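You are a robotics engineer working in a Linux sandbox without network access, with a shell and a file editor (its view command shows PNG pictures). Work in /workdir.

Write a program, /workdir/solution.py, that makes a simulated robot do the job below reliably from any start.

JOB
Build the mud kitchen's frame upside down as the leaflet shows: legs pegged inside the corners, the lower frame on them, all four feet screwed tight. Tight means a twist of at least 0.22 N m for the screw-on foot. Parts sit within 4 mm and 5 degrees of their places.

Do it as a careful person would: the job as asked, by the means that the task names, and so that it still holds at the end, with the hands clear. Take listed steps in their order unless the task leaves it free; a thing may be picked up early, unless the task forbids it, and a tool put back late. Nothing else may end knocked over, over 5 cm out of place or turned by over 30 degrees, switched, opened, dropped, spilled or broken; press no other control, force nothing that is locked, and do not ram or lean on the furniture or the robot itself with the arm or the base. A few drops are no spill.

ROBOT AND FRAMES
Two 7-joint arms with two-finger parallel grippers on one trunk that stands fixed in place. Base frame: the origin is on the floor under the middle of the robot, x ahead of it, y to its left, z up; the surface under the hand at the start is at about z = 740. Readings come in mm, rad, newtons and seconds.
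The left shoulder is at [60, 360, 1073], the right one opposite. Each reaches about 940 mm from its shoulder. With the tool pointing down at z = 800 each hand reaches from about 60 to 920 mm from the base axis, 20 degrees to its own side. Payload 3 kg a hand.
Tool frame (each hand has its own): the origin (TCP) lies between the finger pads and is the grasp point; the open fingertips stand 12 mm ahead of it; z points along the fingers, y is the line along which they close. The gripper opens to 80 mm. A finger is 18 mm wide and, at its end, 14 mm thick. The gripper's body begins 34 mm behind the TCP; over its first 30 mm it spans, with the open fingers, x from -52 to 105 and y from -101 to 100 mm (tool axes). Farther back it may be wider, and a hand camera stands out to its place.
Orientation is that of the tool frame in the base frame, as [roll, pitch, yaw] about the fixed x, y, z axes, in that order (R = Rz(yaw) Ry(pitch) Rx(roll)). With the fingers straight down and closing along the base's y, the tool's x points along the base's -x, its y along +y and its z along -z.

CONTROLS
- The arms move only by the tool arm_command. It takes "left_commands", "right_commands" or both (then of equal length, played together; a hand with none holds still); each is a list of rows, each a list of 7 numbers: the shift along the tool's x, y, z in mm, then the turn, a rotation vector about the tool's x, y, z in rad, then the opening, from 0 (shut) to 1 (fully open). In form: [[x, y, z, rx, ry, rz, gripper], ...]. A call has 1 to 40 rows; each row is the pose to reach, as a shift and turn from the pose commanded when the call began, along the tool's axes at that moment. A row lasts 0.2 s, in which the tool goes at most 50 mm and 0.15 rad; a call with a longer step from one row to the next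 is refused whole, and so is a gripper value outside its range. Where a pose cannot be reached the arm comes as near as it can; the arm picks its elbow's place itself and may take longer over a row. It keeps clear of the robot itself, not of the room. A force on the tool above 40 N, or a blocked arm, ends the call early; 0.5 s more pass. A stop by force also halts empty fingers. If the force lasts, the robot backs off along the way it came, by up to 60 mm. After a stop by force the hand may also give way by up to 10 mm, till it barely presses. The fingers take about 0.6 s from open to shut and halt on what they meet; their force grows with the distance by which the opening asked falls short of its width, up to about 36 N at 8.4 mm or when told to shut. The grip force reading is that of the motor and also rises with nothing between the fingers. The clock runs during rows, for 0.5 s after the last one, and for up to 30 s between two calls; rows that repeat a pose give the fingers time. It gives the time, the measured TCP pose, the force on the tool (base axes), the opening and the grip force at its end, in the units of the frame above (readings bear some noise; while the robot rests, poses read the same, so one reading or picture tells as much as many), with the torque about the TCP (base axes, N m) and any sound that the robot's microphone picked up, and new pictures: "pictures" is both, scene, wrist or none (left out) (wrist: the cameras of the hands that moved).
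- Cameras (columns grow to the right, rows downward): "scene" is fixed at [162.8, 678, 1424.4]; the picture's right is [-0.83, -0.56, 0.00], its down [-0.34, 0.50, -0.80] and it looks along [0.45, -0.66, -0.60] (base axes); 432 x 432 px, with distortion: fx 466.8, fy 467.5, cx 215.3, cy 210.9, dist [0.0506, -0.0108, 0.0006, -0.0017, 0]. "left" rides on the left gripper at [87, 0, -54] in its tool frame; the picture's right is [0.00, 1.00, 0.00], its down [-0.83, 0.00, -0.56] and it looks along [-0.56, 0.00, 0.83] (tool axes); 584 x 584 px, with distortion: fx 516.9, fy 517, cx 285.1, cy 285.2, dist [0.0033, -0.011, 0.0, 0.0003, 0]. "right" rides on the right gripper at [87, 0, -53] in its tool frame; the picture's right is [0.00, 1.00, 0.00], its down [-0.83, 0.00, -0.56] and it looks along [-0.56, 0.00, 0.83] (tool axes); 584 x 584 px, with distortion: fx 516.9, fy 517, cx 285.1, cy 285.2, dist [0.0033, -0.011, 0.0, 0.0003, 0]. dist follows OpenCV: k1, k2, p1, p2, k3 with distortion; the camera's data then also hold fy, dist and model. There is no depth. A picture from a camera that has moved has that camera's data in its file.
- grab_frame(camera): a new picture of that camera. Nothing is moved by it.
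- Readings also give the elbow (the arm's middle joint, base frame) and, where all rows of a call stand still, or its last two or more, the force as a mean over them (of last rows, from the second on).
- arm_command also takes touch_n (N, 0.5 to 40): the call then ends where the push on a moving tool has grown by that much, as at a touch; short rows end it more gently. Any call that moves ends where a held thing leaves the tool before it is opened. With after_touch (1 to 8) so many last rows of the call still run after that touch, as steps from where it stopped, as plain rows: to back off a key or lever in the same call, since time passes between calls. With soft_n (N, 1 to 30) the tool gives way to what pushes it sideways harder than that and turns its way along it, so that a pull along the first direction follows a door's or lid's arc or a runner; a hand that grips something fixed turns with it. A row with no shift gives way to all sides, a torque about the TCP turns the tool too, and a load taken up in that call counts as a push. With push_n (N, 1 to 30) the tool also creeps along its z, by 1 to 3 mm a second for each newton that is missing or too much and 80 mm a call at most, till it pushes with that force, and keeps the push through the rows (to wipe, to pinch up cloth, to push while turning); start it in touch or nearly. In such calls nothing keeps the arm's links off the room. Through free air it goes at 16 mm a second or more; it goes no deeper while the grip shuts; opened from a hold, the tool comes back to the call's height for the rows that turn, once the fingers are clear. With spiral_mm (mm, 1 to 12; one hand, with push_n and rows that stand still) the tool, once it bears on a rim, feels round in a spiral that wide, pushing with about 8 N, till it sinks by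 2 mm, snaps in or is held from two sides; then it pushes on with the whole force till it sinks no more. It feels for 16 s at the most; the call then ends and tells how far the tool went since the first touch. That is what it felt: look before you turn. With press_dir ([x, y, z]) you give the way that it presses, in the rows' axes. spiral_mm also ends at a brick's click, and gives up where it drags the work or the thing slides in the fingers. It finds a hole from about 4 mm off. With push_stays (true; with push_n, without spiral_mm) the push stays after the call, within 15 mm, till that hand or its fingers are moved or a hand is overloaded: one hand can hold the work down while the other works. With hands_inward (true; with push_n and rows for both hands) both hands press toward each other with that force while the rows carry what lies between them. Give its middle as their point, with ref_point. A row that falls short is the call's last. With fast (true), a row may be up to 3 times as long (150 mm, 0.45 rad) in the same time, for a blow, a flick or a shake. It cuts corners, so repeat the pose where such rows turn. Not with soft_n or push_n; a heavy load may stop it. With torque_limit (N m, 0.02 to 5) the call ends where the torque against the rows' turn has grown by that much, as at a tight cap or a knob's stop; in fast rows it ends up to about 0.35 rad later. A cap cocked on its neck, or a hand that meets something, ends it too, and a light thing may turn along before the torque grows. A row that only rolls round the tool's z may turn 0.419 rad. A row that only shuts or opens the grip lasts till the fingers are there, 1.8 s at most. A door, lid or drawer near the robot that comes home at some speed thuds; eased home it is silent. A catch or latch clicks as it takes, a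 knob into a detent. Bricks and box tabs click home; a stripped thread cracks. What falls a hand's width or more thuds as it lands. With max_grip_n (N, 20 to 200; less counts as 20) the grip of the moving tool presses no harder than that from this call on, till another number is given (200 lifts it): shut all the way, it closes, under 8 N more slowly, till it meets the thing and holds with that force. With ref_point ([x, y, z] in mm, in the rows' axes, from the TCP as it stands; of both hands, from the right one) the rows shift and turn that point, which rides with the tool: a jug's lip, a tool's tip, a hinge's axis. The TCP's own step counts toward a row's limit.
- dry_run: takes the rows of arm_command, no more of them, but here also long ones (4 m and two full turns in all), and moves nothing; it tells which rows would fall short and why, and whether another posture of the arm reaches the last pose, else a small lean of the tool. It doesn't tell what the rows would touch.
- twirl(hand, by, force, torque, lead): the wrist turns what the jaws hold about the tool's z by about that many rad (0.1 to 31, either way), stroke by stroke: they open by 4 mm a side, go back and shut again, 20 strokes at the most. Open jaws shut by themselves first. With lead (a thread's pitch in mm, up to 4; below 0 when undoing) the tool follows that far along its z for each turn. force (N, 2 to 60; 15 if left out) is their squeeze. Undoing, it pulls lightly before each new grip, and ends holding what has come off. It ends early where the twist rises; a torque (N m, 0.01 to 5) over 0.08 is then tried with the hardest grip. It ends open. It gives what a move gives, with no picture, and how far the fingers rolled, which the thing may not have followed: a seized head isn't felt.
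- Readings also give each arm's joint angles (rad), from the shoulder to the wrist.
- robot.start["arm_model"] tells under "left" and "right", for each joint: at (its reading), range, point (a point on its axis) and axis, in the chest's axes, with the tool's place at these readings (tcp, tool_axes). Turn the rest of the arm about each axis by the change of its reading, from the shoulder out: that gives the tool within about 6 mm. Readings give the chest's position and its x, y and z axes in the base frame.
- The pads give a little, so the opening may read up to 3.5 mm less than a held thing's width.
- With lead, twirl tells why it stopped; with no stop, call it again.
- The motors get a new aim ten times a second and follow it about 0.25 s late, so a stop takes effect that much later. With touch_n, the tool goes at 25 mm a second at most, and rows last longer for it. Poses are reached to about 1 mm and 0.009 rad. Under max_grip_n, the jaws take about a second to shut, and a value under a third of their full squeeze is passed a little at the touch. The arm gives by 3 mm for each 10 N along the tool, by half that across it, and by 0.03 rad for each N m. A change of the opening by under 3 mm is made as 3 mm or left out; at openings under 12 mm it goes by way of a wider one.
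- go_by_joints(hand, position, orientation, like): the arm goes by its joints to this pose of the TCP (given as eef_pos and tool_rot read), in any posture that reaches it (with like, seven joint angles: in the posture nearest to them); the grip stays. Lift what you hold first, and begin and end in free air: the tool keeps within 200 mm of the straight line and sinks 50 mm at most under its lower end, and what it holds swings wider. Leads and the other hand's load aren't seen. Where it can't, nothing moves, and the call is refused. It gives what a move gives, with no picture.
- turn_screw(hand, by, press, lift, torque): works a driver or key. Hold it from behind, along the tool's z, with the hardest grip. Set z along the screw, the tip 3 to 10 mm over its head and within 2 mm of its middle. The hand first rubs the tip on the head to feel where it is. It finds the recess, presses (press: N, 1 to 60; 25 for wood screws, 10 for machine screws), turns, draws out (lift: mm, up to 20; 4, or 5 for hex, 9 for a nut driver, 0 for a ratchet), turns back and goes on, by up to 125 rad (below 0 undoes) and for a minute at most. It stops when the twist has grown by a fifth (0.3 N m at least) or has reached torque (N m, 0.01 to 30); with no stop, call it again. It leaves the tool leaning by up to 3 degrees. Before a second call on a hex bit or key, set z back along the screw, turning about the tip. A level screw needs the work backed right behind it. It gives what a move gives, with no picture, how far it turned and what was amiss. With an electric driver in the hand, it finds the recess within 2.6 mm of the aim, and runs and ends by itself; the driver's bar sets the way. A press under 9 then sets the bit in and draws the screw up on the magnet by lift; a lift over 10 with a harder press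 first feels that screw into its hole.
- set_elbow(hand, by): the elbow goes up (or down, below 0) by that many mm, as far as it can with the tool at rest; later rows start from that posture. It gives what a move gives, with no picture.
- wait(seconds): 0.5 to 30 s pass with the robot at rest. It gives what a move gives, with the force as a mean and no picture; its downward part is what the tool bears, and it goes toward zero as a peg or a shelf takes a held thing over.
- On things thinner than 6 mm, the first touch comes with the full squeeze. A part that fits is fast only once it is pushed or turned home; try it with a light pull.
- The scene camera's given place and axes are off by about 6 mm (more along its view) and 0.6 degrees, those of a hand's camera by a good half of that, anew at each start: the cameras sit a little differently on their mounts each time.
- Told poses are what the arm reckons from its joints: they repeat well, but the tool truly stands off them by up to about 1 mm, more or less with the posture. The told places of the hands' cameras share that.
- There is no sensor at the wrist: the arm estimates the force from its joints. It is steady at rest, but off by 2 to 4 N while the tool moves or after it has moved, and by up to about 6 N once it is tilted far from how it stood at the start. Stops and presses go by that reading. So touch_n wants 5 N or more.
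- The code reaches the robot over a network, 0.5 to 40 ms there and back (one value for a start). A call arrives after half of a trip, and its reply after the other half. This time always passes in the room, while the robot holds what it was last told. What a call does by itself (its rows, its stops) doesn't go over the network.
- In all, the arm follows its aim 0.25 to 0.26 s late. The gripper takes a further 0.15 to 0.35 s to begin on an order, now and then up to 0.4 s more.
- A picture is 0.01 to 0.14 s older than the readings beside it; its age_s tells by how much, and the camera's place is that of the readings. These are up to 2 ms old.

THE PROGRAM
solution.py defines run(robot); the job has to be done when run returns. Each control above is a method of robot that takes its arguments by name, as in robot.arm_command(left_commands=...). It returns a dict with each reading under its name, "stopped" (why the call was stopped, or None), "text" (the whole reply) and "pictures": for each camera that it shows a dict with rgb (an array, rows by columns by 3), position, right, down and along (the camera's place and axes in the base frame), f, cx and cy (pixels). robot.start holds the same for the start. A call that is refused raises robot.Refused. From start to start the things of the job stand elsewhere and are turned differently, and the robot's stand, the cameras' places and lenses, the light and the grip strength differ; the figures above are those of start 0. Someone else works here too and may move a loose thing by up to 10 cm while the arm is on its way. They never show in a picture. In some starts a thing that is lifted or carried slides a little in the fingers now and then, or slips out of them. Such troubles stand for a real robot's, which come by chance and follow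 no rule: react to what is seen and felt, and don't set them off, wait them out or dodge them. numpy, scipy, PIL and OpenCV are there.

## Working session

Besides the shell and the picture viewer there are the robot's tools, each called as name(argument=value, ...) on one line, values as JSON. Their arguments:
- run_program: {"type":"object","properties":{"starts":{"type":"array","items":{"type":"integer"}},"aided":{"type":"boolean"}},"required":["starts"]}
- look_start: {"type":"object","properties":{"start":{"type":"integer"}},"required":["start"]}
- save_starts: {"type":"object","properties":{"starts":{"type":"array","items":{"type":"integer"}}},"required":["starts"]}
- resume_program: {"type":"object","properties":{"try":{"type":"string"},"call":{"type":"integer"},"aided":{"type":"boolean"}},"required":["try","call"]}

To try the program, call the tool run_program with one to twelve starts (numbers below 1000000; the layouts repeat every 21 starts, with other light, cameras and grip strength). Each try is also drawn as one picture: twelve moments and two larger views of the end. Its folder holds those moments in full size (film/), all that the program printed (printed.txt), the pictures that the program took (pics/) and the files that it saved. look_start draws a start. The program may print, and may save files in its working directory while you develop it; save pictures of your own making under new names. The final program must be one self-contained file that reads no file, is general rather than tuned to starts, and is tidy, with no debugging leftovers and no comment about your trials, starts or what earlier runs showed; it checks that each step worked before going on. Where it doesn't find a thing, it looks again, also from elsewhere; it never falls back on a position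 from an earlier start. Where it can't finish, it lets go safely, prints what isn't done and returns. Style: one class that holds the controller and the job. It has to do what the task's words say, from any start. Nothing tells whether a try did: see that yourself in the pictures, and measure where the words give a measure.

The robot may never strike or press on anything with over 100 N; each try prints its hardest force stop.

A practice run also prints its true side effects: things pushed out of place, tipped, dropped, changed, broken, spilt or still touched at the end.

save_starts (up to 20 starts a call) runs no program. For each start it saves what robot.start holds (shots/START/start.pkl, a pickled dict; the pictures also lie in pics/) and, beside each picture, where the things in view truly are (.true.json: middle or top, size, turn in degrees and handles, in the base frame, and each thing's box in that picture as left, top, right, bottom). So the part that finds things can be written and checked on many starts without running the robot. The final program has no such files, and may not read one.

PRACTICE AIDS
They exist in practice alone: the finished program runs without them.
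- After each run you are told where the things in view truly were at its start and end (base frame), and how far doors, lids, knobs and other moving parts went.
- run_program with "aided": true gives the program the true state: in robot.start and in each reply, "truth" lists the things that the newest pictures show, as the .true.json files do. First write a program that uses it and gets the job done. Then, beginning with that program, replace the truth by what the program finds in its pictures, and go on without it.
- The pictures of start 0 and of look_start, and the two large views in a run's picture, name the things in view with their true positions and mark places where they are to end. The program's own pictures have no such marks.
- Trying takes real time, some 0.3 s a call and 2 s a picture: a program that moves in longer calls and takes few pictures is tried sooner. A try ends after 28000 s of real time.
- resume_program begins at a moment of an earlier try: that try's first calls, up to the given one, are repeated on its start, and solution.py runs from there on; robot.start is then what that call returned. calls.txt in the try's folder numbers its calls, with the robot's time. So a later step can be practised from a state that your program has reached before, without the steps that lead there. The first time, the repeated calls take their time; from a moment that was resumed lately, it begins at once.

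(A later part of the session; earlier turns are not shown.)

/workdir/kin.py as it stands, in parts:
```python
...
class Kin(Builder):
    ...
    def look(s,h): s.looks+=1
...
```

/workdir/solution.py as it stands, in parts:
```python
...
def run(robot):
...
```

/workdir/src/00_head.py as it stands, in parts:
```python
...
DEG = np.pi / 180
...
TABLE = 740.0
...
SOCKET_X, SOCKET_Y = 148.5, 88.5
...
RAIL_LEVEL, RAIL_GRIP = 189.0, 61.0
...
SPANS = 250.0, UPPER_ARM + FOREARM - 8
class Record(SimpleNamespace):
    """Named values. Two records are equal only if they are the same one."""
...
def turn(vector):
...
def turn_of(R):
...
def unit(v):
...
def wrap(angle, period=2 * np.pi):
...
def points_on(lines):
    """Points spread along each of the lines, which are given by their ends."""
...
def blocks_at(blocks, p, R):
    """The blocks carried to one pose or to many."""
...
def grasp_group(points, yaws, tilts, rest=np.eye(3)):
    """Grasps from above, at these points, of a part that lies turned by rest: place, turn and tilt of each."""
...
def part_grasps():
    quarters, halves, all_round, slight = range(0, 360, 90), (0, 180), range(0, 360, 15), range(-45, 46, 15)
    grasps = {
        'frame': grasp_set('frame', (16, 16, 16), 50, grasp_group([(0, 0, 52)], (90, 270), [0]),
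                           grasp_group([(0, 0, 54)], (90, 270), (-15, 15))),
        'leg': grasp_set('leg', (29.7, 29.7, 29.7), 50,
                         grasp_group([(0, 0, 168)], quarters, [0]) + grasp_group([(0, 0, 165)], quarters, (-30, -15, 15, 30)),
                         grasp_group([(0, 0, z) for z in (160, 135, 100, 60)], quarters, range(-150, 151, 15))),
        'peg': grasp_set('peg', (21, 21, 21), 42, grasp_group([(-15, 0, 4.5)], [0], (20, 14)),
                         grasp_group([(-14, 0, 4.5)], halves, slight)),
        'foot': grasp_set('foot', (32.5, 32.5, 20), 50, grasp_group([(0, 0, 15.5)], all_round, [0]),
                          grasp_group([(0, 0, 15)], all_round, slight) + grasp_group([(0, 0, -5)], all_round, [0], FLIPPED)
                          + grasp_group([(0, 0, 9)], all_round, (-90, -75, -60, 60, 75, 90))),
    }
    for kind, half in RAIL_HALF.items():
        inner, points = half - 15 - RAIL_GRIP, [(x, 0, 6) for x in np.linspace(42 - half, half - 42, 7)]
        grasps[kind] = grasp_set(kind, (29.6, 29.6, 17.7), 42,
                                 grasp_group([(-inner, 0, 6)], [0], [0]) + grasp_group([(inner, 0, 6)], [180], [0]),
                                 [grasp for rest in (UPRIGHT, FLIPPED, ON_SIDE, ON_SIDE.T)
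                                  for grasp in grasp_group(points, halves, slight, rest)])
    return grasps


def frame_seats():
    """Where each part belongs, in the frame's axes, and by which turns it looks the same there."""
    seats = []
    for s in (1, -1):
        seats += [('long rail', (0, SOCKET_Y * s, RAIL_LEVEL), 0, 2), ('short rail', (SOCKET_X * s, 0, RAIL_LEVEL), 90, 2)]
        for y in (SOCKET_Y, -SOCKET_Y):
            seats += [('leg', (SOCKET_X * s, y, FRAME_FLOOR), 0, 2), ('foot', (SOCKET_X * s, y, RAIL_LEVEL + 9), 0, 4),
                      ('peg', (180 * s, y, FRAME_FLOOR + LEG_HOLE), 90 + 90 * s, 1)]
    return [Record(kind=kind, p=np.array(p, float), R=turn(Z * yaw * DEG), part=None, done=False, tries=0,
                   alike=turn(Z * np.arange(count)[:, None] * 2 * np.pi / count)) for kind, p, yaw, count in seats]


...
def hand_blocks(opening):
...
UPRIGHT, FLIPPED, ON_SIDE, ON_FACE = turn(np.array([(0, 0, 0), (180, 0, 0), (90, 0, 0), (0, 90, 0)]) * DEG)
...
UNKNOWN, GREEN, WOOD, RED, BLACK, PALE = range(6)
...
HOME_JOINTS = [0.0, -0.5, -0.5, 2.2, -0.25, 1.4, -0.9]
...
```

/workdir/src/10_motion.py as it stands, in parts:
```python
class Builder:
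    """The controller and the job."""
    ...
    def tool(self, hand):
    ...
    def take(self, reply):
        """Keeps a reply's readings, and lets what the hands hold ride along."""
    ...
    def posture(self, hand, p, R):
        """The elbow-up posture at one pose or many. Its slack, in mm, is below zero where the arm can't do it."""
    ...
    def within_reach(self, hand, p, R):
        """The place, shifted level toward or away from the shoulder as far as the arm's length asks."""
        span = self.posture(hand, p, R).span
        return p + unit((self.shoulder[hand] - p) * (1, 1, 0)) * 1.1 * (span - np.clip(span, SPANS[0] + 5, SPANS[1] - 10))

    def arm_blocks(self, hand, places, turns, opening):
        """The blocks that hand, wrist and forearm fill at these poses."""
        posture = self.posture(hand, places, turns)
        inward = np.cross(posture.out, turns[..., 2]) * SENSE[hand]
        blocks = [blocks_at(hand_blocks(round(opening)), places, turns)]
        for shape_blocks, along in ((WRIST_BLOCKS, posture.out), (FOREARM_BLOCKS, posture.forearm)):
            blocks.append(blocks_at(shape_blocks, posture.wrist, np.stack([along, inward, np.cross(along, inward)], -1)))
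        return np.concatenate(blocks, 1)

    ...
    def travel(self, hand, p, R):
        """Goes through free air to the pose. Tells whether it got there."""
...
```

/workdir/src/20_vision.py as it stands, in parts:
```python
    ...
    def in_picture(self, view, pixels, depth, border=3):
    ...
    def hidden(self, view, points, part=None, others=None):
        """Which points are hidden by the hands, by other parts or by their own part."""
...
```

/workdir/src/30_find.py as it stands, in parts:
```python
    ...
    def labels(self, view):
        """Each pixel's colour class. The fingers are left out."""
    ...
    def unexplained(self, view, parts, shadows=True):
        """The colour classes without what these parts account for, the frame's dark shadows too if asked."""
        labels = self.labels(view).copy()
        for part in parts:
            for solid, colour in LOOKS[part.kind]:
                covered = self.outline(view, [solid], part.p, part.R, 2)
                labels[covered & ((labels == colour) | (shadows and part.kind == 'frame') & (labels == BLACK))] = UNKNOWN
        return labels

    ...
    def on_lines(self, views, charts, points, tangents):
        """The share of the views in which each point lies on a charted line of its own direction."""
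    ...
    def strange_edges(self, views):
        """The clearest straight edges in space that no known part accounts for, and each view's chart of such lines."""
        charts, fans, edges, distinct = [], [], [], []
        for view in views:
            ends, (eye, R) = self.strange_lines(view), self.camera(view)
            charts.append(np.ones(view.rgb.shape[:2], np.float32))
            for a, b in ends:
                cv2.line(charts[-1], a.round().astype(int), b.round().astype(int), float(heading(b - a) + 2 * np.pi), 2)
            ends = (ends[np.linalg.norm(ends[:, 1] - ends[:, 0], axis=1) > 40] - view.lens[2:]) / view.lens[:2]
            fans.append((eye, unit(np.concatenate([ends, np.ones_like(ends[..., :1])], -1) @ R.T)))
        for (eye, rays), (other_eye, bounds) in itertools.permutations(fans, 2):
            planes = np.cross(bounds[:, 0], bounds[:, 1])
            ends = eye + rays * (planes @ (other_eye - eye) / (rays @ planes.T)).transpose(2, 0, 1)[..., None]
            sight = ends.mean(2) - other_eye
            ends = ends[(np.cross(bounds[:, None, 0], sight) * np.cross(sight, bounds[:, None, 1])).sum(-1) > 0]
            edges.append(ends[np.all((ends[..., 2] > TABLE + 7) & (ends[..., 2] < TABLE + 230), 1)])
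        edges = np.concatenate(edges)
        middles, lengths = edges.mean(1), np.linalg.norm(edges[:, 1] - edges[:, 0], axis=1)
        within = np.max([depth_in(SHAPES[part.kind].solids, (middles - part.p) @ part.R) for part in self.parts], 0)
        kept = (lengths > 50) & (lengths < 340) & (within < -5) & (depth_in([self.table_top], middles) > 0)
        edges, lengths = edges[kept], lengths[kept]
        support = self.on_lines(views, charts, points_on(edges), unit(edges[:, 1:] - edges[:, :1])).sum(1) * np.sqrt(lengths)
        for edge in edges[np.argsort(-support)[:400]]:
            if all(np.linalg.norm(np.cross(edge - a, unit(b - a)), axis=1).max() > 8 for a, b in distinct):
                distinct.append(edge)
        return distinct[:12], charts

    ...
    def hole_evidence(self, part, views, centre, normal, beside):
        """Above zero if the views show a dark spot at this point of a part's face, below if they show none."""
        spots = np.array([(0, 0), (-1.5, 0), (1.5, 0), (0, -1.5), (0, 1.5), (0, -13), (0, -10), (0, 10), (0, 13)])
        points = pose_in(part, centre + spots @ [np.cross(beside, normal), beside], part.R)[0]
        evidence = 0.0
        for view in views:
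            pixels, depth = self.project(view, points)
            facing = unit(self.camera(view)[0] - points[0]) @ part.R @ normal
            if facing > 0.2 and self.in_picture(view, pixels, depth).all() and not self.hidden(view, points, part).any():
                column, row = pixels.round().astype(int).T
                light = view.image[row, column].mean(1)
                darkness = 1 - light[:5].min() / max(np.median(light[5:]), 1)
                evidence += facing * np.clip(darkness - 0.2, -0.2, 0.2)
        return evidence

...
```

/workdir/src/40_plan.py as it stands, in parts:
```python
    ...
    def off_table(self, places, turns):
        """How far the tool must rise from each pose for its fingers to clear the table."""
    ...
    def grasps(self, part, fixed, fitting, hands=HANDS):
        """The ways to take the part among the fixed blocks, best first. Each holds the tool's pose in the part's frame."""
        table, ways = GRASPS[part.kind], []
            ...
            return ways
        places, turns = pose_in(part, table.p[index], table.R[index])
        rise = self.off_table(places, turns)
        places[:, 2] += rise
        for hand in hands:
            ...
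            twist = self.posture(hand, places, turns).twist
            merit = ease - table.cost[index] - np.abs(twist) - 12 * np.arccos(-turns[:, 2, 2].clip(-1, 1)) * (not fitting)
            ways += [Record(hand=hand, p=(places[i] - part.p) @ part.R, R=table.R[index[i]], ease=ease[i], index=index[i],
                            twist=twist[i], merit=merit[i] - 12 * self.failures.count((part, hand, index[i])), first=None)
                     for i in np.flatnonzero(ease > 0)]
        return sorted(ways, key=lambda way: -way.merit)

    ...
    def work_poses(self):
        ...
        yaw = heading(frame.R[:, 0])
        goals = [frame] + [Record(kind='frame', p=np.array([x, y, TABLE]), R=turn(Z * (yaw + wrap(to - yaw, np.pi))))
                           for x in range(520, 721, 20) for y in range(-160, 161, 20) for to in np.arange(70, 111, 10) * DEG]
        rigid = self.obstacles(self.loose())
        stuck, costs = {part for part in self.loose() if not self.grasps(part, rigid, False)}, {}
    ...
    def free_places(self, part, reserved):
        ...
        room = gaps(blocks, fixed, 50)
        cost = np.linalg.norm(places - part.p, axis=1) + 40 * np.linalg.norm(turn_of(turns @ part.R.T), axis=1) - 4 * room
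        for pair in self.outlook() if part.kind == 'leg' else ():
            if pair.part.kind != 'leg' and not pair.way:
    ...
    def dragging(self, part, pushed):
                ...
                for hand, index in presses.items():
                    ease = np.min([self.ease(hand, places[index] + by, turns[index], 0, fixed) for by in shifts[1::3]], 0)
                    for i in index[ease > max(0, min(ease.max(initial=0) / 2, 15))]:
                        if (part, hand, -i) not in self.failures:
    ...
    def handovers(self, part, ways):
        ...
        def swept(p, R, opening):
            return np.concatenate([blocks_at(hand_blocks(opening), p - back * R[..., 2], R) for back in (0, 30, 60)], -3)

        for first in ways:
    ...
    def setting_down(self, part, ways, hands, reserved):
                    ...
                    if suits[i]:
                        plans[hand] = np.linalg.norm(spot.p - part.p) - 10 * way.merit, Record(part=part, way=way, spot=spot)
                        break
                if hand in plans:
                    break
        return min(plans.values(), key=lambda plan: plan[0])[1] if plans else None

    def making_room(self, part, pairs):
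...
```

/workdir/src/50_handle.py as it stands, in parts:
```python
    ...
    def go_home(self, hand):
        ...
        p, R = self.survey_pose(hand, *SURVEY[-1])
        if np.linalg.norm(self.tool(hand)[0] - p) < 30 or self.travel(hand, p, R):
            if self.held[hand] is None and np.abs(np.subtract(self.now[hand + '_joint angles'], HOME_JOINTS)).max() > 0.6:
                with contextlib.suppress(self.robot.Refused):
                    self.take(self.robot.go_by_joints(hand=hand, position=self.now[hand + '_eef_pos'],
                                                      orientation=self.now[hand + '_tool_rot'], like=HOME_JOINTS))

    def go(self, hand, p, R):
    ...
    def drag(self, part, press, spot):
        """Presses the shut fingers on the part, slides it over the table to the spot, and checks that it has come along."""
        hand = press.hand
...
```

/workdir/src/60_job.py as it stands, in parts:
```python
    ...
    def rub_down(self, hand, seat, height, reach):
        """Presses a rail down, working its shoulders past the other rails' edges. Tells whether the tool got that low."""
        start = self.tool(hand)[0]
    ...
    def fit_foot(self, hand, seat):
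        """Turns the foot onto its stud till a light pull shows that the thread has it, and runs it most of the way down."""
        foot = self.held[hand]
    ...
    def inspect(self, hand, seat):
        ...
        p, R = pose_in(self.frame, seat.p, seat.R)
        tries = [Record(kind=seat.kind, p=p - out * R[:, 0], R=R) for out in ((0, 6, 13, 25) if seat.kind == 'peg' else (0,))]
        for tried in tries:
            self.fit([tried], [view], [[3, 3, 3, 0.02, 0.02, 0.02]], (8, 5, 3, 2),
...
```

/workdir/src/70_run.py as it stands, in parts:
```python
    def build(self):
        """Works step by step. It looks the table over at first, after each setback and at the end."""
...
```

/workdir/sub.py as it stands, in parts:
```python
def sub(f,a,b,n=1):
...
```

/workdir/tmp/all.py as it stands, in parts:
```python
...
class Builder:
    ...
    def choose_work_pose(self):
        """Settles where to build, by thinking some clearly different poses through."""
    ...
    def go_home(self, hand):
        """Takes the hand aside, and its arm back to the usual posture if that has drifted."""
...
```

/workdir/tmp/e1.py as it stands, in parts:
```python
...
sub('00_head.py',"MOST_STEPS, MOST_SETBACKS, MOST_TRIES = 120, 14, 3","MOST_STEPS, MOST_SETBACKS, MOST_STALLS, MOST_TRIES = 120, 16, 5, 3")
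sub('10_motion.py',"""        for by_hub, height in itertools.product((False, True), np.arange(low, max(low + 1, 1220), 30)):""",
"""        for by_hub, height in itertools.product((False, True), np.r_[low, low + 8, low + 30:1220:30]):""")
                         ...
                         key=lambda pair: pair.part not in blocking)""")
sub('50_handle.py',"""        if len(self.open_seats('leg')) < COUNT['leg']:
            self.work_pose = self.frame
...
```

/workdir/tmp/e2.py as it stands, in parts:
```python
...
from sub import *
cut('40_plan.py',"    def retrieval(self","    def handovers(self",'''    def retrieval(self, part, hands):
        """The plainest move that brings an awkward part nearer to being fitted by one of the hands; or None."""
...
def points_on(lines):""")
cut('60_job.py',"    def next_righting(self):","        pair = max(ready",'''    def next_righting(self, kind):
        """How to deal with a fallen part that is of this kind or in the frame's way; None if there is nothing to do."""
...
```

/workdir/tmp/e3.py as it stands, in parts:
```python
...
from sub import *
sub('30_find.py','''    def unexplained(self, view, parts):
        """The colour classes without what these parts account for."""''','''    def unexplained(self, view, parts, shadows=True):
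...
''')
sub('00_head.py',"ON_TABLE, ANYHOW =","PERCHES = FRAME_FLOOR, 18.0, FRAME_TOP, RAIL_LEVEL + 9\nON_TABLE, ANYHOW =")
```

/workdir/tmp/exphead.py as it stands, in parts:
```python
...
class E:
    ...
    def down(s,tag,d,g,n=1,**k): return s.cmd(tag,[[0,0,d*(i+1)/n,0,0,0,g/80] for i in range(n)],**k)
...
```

```bash
cd /workdir && python3 - <<'E'
from sub import *
sub('00_head.py','''                         grasp_group([(0, 0, 168)], quarters, [0]) + grasp_group([(0, 0, 165)], quarters, (-30, -15, 15, 30)),
''','''                         grasp_group([(0, 0, 168)], quarters, [0])
                         + grasp_group([(0, 0, 165)], quarters, (-30, -15, 15, 30)),
''')
sub('00_head.py','''                          grasp_group([(0, 0, 15)], all_round, slight) + grasp_group([(0, 0, -5)], all_round, [0], FLIPPED)
''','''                          grasp_group([(0, 0, 15)], all_round, slight)
                          + grasp_group([(0, 0, -5)], all_round, [0], FLIPPED)
''')
sub('00_head.py','''        seats += [('long rail', (0, SOCKET_Y * s, RAIL_LEVEL), 0, 2), ('short rail', (SOCKET_X * s, 0, RAIL_LEVEL), 90, 2)]
''','''        seats += [('long rail', (0, SOCKET_Y * s, RAIL_LEVEL), 0, 2),
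                  ('short rail', (SOCKET_X * s, 0, RAIL_LEVEL), 90, 2)]
''')
sub('10_motion.py','''        return p + unit((self.shoulder[hand] - p) * (1, 1, 0)) * 1.1 * (span - np.clip(span, SPANS[0] + 5, SPANS[1] - 10))
''','''        excess = span - np.clip(span, SPANS[0] + 5, SPANS[1] - 10)
        return p + unit((self.shoulder[hand] - p) * (1, 1, 0)) * 1.1 * excess
''')
sub('10_motion.py','''            blocks.append(blocks_at(shape_blocks, posture.wrist, np.stack([along, inward, np.cross(along, inward)], -1)))
''','''            axes = np.stack([along, inward, np.cross(along, inward)], -1)
            blocks.append(blocks_at(shape_blocks, posture.wrist, axes))
''')
sub('30_find.py','''                labels[covered & ((labels == colour) | (shadows and part.kind == 'frame') & (labels == BLACK))] = UNKNOWN
''','''                shaded = (labels == BLACK) & (shadows and part.kind == 'frame')
                labels[covered & ((labels == colour) | shaded)] = UNKNOWN
''')
sub('30_find.py','''        support = self.on_lines(views, charts, points_on(edges), unit(edges[:, 1:] - edges[:, :1])).sum(1) * np.sqrt(lengths)
        for edge in edges[np.argsort(-support)[:400]]:
''','''        support = self.on_lines(views, charts, points_on(edges), unit(edges[:, 1:] - edges[:, :1])).sum(1)
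        for edge in edges[np.argsort(-support * np.sqrt(lengths))[:400]]:
''')
sub('30_find.py','''            if facing > 0.2 and self.in_picture(view, pixels, depth).all() and not self.hidden(view, points, part).any():
''','''            if facing > 0.2 and np.all(self.in_picture(view, pixels, depth) & ~self.hidden(view, points, part)):
''')
sub('40_plan.py','''"""The ways to take the part among the fixed blocks, best first. Each holds the tool's pose in the part's frame."""''','''"""The ways to take the part among the fixed blocks, best first. Each has the tool's pose in its frame."""''')
sub('40_plan.py','''            merit = ease - table.cost[index] - np.abs(twist) - 12 * np.arccos(-turns[:, 2, 2].clip(-1, 1)) * (not fitting)
            ways += [Record(hand=hand, p=(places[i] - part.p) @ part.R, R=table.R[index[i]], ease=ease[i], index=index[i],
                            twist=twist[i], merit=merit[i] - 12 * self.failures.count((part, hand, index[i])), first=None)
                     for i in np.flatnonzero(ease > 0)]
''','''            merit = ease - table.cost[index] - np.abs(twist) - 12 * tilts * (not fitting)
            for i in np.flatnonzero(ease > 0):
                failed = self.failures.count((part, hand, index[i]))
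                ways.append(Record(hand=hand, p=(places[i] - part.p) @ part.R, R=table.R[index[i]], index=index[i],
                                   ease=ease[i], twist=twist[i], merit=merit[i] - 12 * failed, first=None))
''')
sub('40_plan.py','''        rise = self.off_table(places, turns)
''','''        rise, tilts = self.off_table(places, turns), np.arccos(-turns[:, 2, 2].clip(-1, 1))
''')
sub('40_plan.py','''        goals = [frame] + [Record(kind='frame', p=np.array([x, y, TABLE]), R=turn(Z * (yaw + wrap(to - yaw, np.pi))))
                           for x in range(520, 721, 20) for y in range(-160, 161, 20) for to in np.arange(70, 111, 10) * DEG]
''','''        turns = [turn(Z * (yaw + wrap(to * DEG - yaw, np.pi))) for to in range(70, 111, 10)]
        goals = [frame] + [Record(kind='frame', p=np.array([x, y, TABLE]), R=R)
                           for x in range(520, 721, 20) for y in range(-160, 161, 20) for R in turns]
''')
sub('40_plan.py','''        cost = np.linalg.norm(places - part.p, axis=1) + 40 * np.linalg.norm(turn_of(turns @ part.R.T), axis=1) - 4 * room
''','''        swing = np.linalg.norm(turn_of(turns @ part.R.T), axis=1)
        cost = np.linalg.norm(places - part.p, axis=1) + 40 * swing - 4 * room
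''')
sub('40_plan.py','''                    ease = np.min([self.ease(hand, places[index] + by, turns[index], 0, fixed) for by in shifts[1::3]], 0)
''','''                    eases = [self.ease(hand, places[index] + by, turns[index], 0, fixed) for by in shifts[1::3]]
                    ease = np.min(eases, 0)
''')
sub('40_plan.py','''            return np.concatenate([blocks_at(hand_blocks(opening), p - back * R[..., 2], R) for back in (0, 30, 60)], -3)
''','''            blocks = [blocks_at(hand_blocks(opening), p - back * R[..., 2], R) for back in (0, 30, 60)]
            return np.concatenate(blocks, -3)
''')
sub('40_plan.py','''                        plans[hand] = np.linalg.norm(spot.p - part.p) - 10 * way.merit, Record(part=part, way=way, spot=spot)
                        break
                if hand in plans:
                    break
        return min(plans.values(), key=lambda plan: plan[0])[1] if plans else None
''','''                        plans[hand] = Record(part=part, way=way, spot=spot)
                        break
                if hand in plans:
                    break
        return min(plans.values(), key=lambda plan: np.linalg.norm(plan.spot.p - part.p) - 10 * plan.way.merit,
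                   default=None)
''')
sub('50_handle.py','''        if np.linalg.norm(self.tool(hand)[0] - p) < 30 or self.travel(hand, p, R):
            if self.held[hand] is None and np.abs(np.subtract(self.now[hand + '_joint angles'], HOME_JOINTS)).max() > 0.6:
                with contextlib.suppress(self.robot.Refused):
                    self.take(self.robot.go_by_joints(hand=hand, position=self.now[hand + '_eef_pos'],
                                                      orientation=self.now[hand + '_tool_rot'], like=HOME_JOINTS))
''','''        there = np.linalg.norm(self.tool(hand)[0] - p) < 30 or self.travel(hand, p, R)
        drift = np.abs(np.subtract(self.now[hand + '_joint angles'], HOME_JOINTS)).max()
        if there and drift > 0.6 and self.held[hand] is None:
            with contextlib.suppress(self.robot.Refused):
                self.take(self.robot.go_by_joints(hand=hand, position=self.now[hand + '_eef_pos'],
                                                  orientation=self.now[hand + '_tool_rot'], like=HOME_JOINTS))
''')
sub('50_handle.py','''"""Presses the shut fingers on the part, slides it over the table to the spot, and checks that it has come along."""''','''"""Presses the shut fingers on the part, slides it to the spot, and checks that it has come along."""''')
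sub('60_job.py','''"""Presses a rail down, working its shoulders past the other rails' edges. Tells whether the tool got that low."""''','''"""Presses a rail down, working its shoulders past the other rails' edges. Tells whether it got that low."""''')
sub('60_job.py','''"""Turns the foot onto its stud till a light pull shows that the thread has it, and runs it most of the way down."""''','''"""Turns the foot onto its stud till a light pull shows that the thread has it, and runs it well down."""''')
sub('60_job.py','''        tries = [Record(kind=seat.kind, p=p - out * R[:, 0], R=R) for out in ((0, 6, 13, 25) if seat.kind == 'peg' else (0,))]
''','''        outs = (0, 6, 13, 25) if seat.kind == 'peg' else (0,)
        tries = [Record(kind=seat.kind, p=p - out * R[:, 0], R=R) for out in outs]
''')
E
awk 'length>120 {print FILENAME": "FNR": "$0}' src/*.py
cat > mkf.sh <<'E'
#!/bin/sh
# the final build
cd /workdir
{ cat src/00_head.py 2>/dev/null; cat src/10_motion.py; echo; cat src/20_vision.py src/30_find.py src/40_plan.py src/50_handle.py src/60_job.py src/70_run.py; printf '\n\ndef run(robot):\n    Builder(robot).build()\n'; } > solution.py
E
chmod +x mkf.sh; ./mkf.sh; grep -n -B3 -A2 "# ------" solution.py | head -80; tail -12 solution.py; sed -n 312,326p solution.py; cat kin.sh; cat tmp/k2.py | head -50
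```

```text
343-        self.unseen = UNSEEN
344-        self.attempt = None
345-
346:    # ---------------------------------------------------------------- readings and plain moves
347-
348-    def tool(self, hand):
--
412-        """Rolls the wrist to where it has most of its turn before it."""
413-        self.roll(hand, self.twist_range(hand)[0] + 0.15 - SENSE[hand] * self.now[hand + '_joint angles'][6])
414-
415:    # ---------------------------------------------------------------- reach and room
416-
417-    def posture(self, hand, p, R):
--
553-        return view
554-
555-
556:    # ---------------------------------------------------------------- pictures and edge fitting
557-
558-    def make_view(self, hand, picture):
--
740-            groups = [good[lengthwise], good[~lengthwise]] if split else [good]
741-            part.support, part.quality = int(good.sum()), min(group.sum() / max(len(group), 1) for group in groups)
742-
743:    # ---------------------------------------------------------------- finding things by colour
744-
745-    @staticmethod
--
1086-    def of_kind(self, kind, parts=None):
1087-        return [part for part in (self.parts if parts is None else parts) if part.kind == kind]
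1088-
1089:    # ---------------------------------------------------------------- choosing grasps and places
1090-
1091-    def loose(self, kind=None):
--
1436-        hindering, room = min(choices, key=lambda choice: len(choice[0]), default=([], NOTHING))
1437-        return first_of(self.parking(pair.part, pair.hands, room) for pair in pairs if pair.part in hindering)
1438-
1439:    # ---------------------------------------------------------------- looking, taking and putting down
1440-
1441-    @staticmethod
--
1682-        if part is self.frame:
1683-            self.work_pose = self.frame
1684-
1685:    # ---------------------------------------------------------------- fitting the parts
1686-
1687-    def see_frame(self, view):
--
1929-        offset = self.inspect(seat.hand, seat)
1930-        seat.done = seat.kind != 'peg' or offset @ self.frame.R @ seat.R[:, 0] > -2.2
1931-
1932:    # ---------------------------------------------------------------- the job
1933-
1934-    def next_righting(self, kind):
        for _ in range(2):
            with contextlib.suppress(Setback, self.robot.Refused):
                self.free_hands()
                for hand in HANDS:
                    self.go_home(hand)
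        left = [f"{count} of {COUNT[kind]} for '{kind}'" for kind in ORDER
                if (count := sum(seat.kind == kind and not seat.done for seat in self.seats))]
        print('not done: ' + ', '.join(left) if left else 'done')


def run(robot):
    Builder(robot).build()
IN_HAND = {'frame': [1, 2, 0.5, 0.005, 0.01, 0.01], 'leg': [2, 2, 1, 0.02, 0.02, 0.02],
           'peg': [0.01, 2, 0.01, 0.0001, 0.0001, 0.0001], 'foot': [2, 2, 0.05, 0.0005, 0.0005, 0.0001],
           'long rail': [1, 2, 0.3, 0.005, 0.02, 0.03], 'short rail': [1, 2, 0.3, 0.005, 0.02, 0.03]}
SLID = [4, 2, 4, 0.02, 0.1, 0.02]
PROBES = 2.2 * np.array([(0, 0, 0), (1, 0, 0), (-1, 0, 0), (0, 1, 0), (0, -1, 0), (1, 1, 0), (-1, -1, 0), (1, -1, 0),
                         (-1, 1, 0), (0, 2, 0), (0, -2, 0)])
PEG_PROBES = (0, 0), (2.5, 0), (-2.5, 0), (1.5, 2.5), (1.5, -2.5), (5, 0)
LEAST_QUALITY = {'frame': 0.5, 'leg': 0.5, 'peg': 0.3, 'long rail': 0.25, 'short rail': 0.25, 'foot': 0.5}
STROKE, FOOT_TWIST = 5.3, 0.3
MOST_STEPS, MOST_SETBACKS, MOST_STALLS, MOST_TRIES = 120, 16, 5, 3


class Builder:
    """The controller and the job."""

export OMP_NUM_THREADS=1 OPENBLAS_NUM_THREADS=1; (python3 kin.py 0 1 2 3 4 5 6 7 8 9 > tmp/o1 2>&1 &  python3 kin.py 10 11 12 13 14 15 16 17 18 19 > tmp/o2 2>&1; wait); cat tmp/o1 tmp/o2
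import sys
A=sys.argv[1:]; sys.argv=sys.argv[:1]
src=open('/workdir/kin.py').read()
head,tail=src.split("for st in map(int")
exec(head)
import collections
S=collections.defaultdict(lambda:np.zeros(6))
old=Kin.follow
def follow(s,hand,places,turns,**o):
    part=s.held[hand]
    if part is not None and part.kind!='frame':
        P=places+turns@part.in_hand[0]; L=(P-s.frame.p)@s.frame.R
        over=(np.abs(L[:,0])<180)&(np.abs(L[:,1])<120); inside=(np.abs(L[:,0])<150)&(np.abs(L[:,1])<80)
        edge=depth_in([s.table_top],P)<40
        if len(places)>4 and not o: S[part.kind]+=(len(P),over.sum(),inside.sum(),edge.sum(),(P[:,2]-740).sum(),1)
    return old(s,hand,places,turns,**o)
Kin.follow=follow
for st in map(int,A):
    j=found(st); j.__class__=Kin; j.frame=j.of_kind('frame')[0]; j.work_pose=j.frame; j.rowsn=j.looks=0; j.doing=''
    try:
        for h in sorted(HANDS,key=lambda h:-abs(j.tool(h)[0][1]))*2: j.go_home(h)
        for k in range(70):
            if not j.next_step(): break
    except Setback as e: print(st,'!!!',e)
    print(st,j.log.count('>'),end='; ')
print()
for k,v in S.items(): print(k,'rows/move %.1f over %.2f inside %.2f edge %.2f height %.0f'%(v[0]/v[5],*(v[1:5]/v[0])))
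```

```bash
cd /workdir && sed -i 's/cat src\/10_motion.py; echo; cat/cat src\/10_motion.py/' mkf.sh && ./mkf.sh && sed -n 552,557p solution.py && cat kin.py | head -60
```

```text
        self.bias[hand] += 0.25 * (view.told_p - p - R @ CAMERA_PLACE)
        return view

    # ---------------------------------------------------------------- pictures and edge fitting

    def make_view(self, hand, picture):
# planner-only dry simulation: moves succeed, pictures are skipped
exec(open('/workdir/dev.py').read()); exec(load_src())
import re,traceback
class Kin(Builder):
    log=''
    def follow(s,hand,places,turns,**o):
        s.rowsn+=len(places); sl=s.posture(hand,places,turns).slack.min()
        if sl<-3: s.log+=f' [slack {sl:.0f} {s.doing} {places[s.posture(hand,places,turns).slack.argmin()].round()} {s.posture(hand,places[-1],turns[-1]).twist:.1f} '+[x.name for x in traceback.extract_stack() if x.name in('push_peg','bring','hover','look_at','fit_peg','pick','put_down')][-1]+']'
        n=dict(s.now); n[hand+'_eef_pos']=places[-1]; n[hand+'_tool_rot']=Rotation.from_matrix(turns[-1]).as_euler('xyz'); n['stopped']=None
        n[hand+'_grip_width']=s.opening[hand] or (s.grip_width(s.attempt[0],turns[-1]) if s.attempt else 0); s.take(n)
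        if o.get('touch_n') in (5,6) and s.doing=='foot': return 'touch'
    def go(s,hand,p,R):
        s.goal=(hand,p,R); super().go(hand,p,R)
    def rehearse(s,g):
        c=super().rehearse(g); s.log+=f'{c},'; return c
    def look(s,h): s.looks+=1
    def recheck(s,*a): pass
    def see_frame(s,*a): pass
    def fit(s,parts,*a,**k):
        for p in parts: p.quality=1
    def roll(s,*a,**k): pass
    def stud_tip(s,v,e): return e
    def tighten(s,hand,seat): s.shift(hand,50*Z)
    def force(s,hand):
        s.k=-getattr(s,'k',-1); return Z*10*s.k
    def grip_foot(s,*a): pass
    def wind_back(s,*a): pass
    def pick(s,part,way):
        s.doing=part.kind; s.log+=f' {way.hand[0].upper()}{part.kind[:3]}'; s.src=part.p; tilt=np.degrees(np.arccos(np.clip(-(part.R@way.R)[2,2],-1,1)))
        if tilt>1 and part.kind!='peg': s.log+='/%.0f'%tilt
        super().pick(part,way)
    def put_down(s,h,spot): s.log+='(%.0f,%.0f>%.0f,%.0f)'%(*s.src[:2]/10,*spot.p[:2]/10); super().put_down(h,spot)
for st in map(int,sys.argv[1:] if __name__=="__main__" else []):
    j=found(st); j.__class__=Kin; j.frame=j.of_kind('frame')[0]; t0=time.time(); j.rowsn=j.looks=0; j.doing=''
    try:
        for h in sorted(HANDS,key=lambda h:-abs(j.tool(h)[0][1]))*2: j.go_home(h)
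        j.choose_work_pose()
        for k in range(70):
            if not j.next_step(): break
    except Setback as e:
        j.log+=f' !!! {e} '+'>'.join(f.name for f in traceback.extract_tb(e.__traceback__)[2:])
        j.robot=None; j.now={k:v for k,v in j.now.items() if k!='pictures'}; pdump(vars(j),f'/workdir/tmp/kin{st}.pkl')
    j.log=re.sub(r'( [LR](peg|lon|sho)){8}',' ..',j.log)
    print(st,j.log,f'| {j.rowsn*.2:.0f}s {j.looks}pics cpu{time.time()-t0:.0f}',flush=True)
```

```bash
cd /workdir && python3 - <<'E'
s=open('kin.py').read()
s=s.replace("    def look(s,h): s.looks+=1\n","    def look(s,h): s.looks+=1\n    def go_home(s,h):\n        s.now=dict(s.now); s.now[h+'_joint angles']=HOME_JOINTS; super().go_home(h)\n")
s=s.replace("        j.choose_work_pose()\n","        j.work_pose=j.frame\n")
open('kin.py','w').write(s)
E
time sh kin.sh | cut -c1-250
```

```text
0 4,24,23,4, Lfoo(49,-23>45,-21) Lfoo/30(78,14>78,18) Rfra(68,-17>64,-12) Rleg Lleg Lleg Rleg .. Rfoo Lfoo Lfoo Rfoo | 330s 92pics cpu13
1 17,12,52,32, Lleg(69,15>69,48) Lpeg(58,26>57,54) Rfoo/30(52,-11>57,-42) Lfoo/15(64,25>63,36) Lleg(72,28>75,54) Llon/15(94,42>84,45) Rleg(76,-20>63,-39) Rleg(78,-27>81,-48) Rfoo/30(83,-19>72,-54) Lfra/15(75,-1>60,4) Lsho/15(84,17>66,63) Rleg Lleg Ll
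2 6,6,6,6, Rfoo/30(61,-16>69,-27) Rfoo/30(80,-11>81,-27) Lfoo(60,28>57,36) Lfoo/15(57,36>57,60) Rfra(63,8>62,6) Lleg Lleg Lleg Rleg .. Rfoo Lfoo Lfoo Rfoo | 353s 100pics cpu16
3 7,7,6,6, Rfoo/15(89,-35>69,-57) Lfoo/30(72,17>72,42) Lleg/15(81,16>78,12) Lleg/45(94,19>84,18) Lfra(67,-10>58,-6) Lleg/15 Lleg Rleg Rleg .. Rfoo Rfoo Lfoo Lfoo | 358s 100pics cpu19
4 7,6,7,8, Rleg/15(80,-12>84,-45) Lsho(70,17>78,36) Rfoo/15(73,-25>69,-45) Rfoo/15(52,11>48,12) Lfra(56,-6>66,4) Rleg/15 Rleg Lleg Lleg .. Rfoo Rfoo Lfoo Lfoo | 360s 100pics cpu19
5 4,6,5,6, Lfoo(72,31>72,33) Lfoo/15(86,27>81,33) Rfoo/15(84,-10>78,-39) Rfoo/15(82,-16>72,-54) Lleg/30 Lleg/15 Rleg Rleg .. Lfoo Rfoo Rfoo Lfoo | 338s 96pics cpu13
6 22,23,24,25,24,24,24,5, Lfoo/30(84,37>75,60) Lfoo/15(76,30>63,48) Lfra(65,4>60,8) Lfoo/30(86,4>60,-24) Rleg/30 Lleg/30 Lleg Rleg Rpeg Lpeg Lpeg Rpeg Rlon [slack -4 long rail [ 717.  -27. 1057.] 1.4 hover] Llon Rsho Lsho Lfoo Lfoo Rfoo Rfoo | 344s 9
7 7,7,7,9, Rleg(61,-16>63,-27) Rfoo/15(46,-14>48,-21) Lfoo/30(79,31>81,36) Rleg(75,-13>81,-39) Rfoo/15(85,-18>81,-48) Lfra(62,7>60,2) Rleg Lleg Rleg Lleg .. Rfoo Rfoo Lfoo Lfoo | 370s 104pics cpu23
8 23,6,8,25, Rfoo/30(79,-27>78,-54) Lleg(77,34>78,57) Lfoo/30(77,27>78,33) Rfra(63,1>60,0) Lfoo/30(82,-0>66,57) Lleg Rleg Lleg Rleg .. Rfoo Rfoo Lfoo Lfoo | 363s 100pics cpu18
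9 6,7,130,7, Rpeg(50,-26>51,-27) Rfoo(72,-24>72,-33) Lfoo/30(41,-14>57,33) Lfoo/30(40,16>45,42) Lleg(63,25>72,48) Lfoo/30(76,26>66,30) Lleg/15 Rleg Lleg Rleg .. Rfoo Lfoo Lfoo Lfoo | 373s 104pics cpu31
10 6,8,7,9, Lfoo(59,12>60,15) Rfoo/30(86,-49>81,-51) Rfoo/15(42,2>54,18) Rpeg(49,19>48,21) Rleg(77,-34>72,-51) Rfoo/15(77,-29>66,-57) Rleg Rleg Lleg Lleg .. Lfoo Lfoo Rfoo Rfoo | 358s 104pics cpu24
11 3,6,6,6, Lfoo/30(66,18>66,24) Rleg(71,-31>54,-36) Rfoo(77,-30>81,-42) Rleg/15 Lleg/15 Rleg Rleg .. Lfoo Lfoo Rfoo Rfoo | 317s 92pics cpu17
12 24,5,24,23, Lfoo(64,29>63,57) Rfra(59,-1>60,0) Lleg/45(83,1>78,-15) Lfoo/30(83,7>81,54) Rleg/15 Lleg Rleg Lleg .. Lfoo Rfoo Lfoo Rfoo | 352s 96pics cpu16
13 10,14,13,14, Lpeg(45,24>54,33) Rleg/15(80,-1>60,-24) Rfoo/15(82,-9>81,-48) Lleg(81,19>81,30) Lfoo/15(82,9>57,45) Lleg Lleg Rleg Rleg .. Rfoo Lfoo Lfoo Rfoo/30(84,-20>81,-27) Rfoo | 373s 104pics cpu28
14 4,7,8,6, Rleg/45(94,-31>84,-48) Rfoo/30(69,-31>72,-42) Rleg(81,-31>78,-42) Rfoo(82,-20>78,-60) Rleg/15 Lleg/30 Lleg/15 Rleg .. Rfoo Rfoo Lfoo Lfoo | 348s 96pics cpu16
15 2,6,4,11, Lfoo/15(70,13>78,27) Lfoo/15(85,22>81,18) Rleg/15 Lleg/15 Rleg/15 Lleg .. Rfoo Lfoo Lfoo Rfoo | 315s 88pics cpu18
16 2,4,4,5, Rleg(49,15>42,3) Lfoo(78,6>78,21) Lleg Rleg Rleg Rleg Lpeg Lpeg Rpeg Rpeg [slack -3 peg [ 403. -292.  868.] -1.9 bring] Rlon Llon Lsho Rsho Lfoo Lfoo Rfoo Rfoo | 307s 88pics cpu14
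17 6,5,6,5, Lleg(64,15>72,21) Rfoo(55,-29>72,-39) Rfoo(64,-35>72,-48) Lfra(65,-6>60,-6) Lleg Rleg Lleg Rleg .. Rfoo Rfoo Lfoo Lfoo | 327s 96pics cpu16
18 7,7,5,4, Lpeg(54,14>51,33) Rpeg(48,22>48,24) Lfra(65,-12>56,-2) Rleg/15 Lleg Lleg Rleg .. Rfoo Lfoo Lfoo Rfoo | 340s 92pics cpu17
19 3,5,4,3, Lfoo/15(59,22>48,48) Lfra(60,-4>60,0) Rleg Lleg Rleg Lleg .. Rfoo Rfoo Lfoo Lfoo | 322s 88pics cpu13
real	3m29.816s
user	6m23.717s
sys	0m1.349s
```

```bash
cd /workdir && python3 mkr.py 3
```

```text
{}
```

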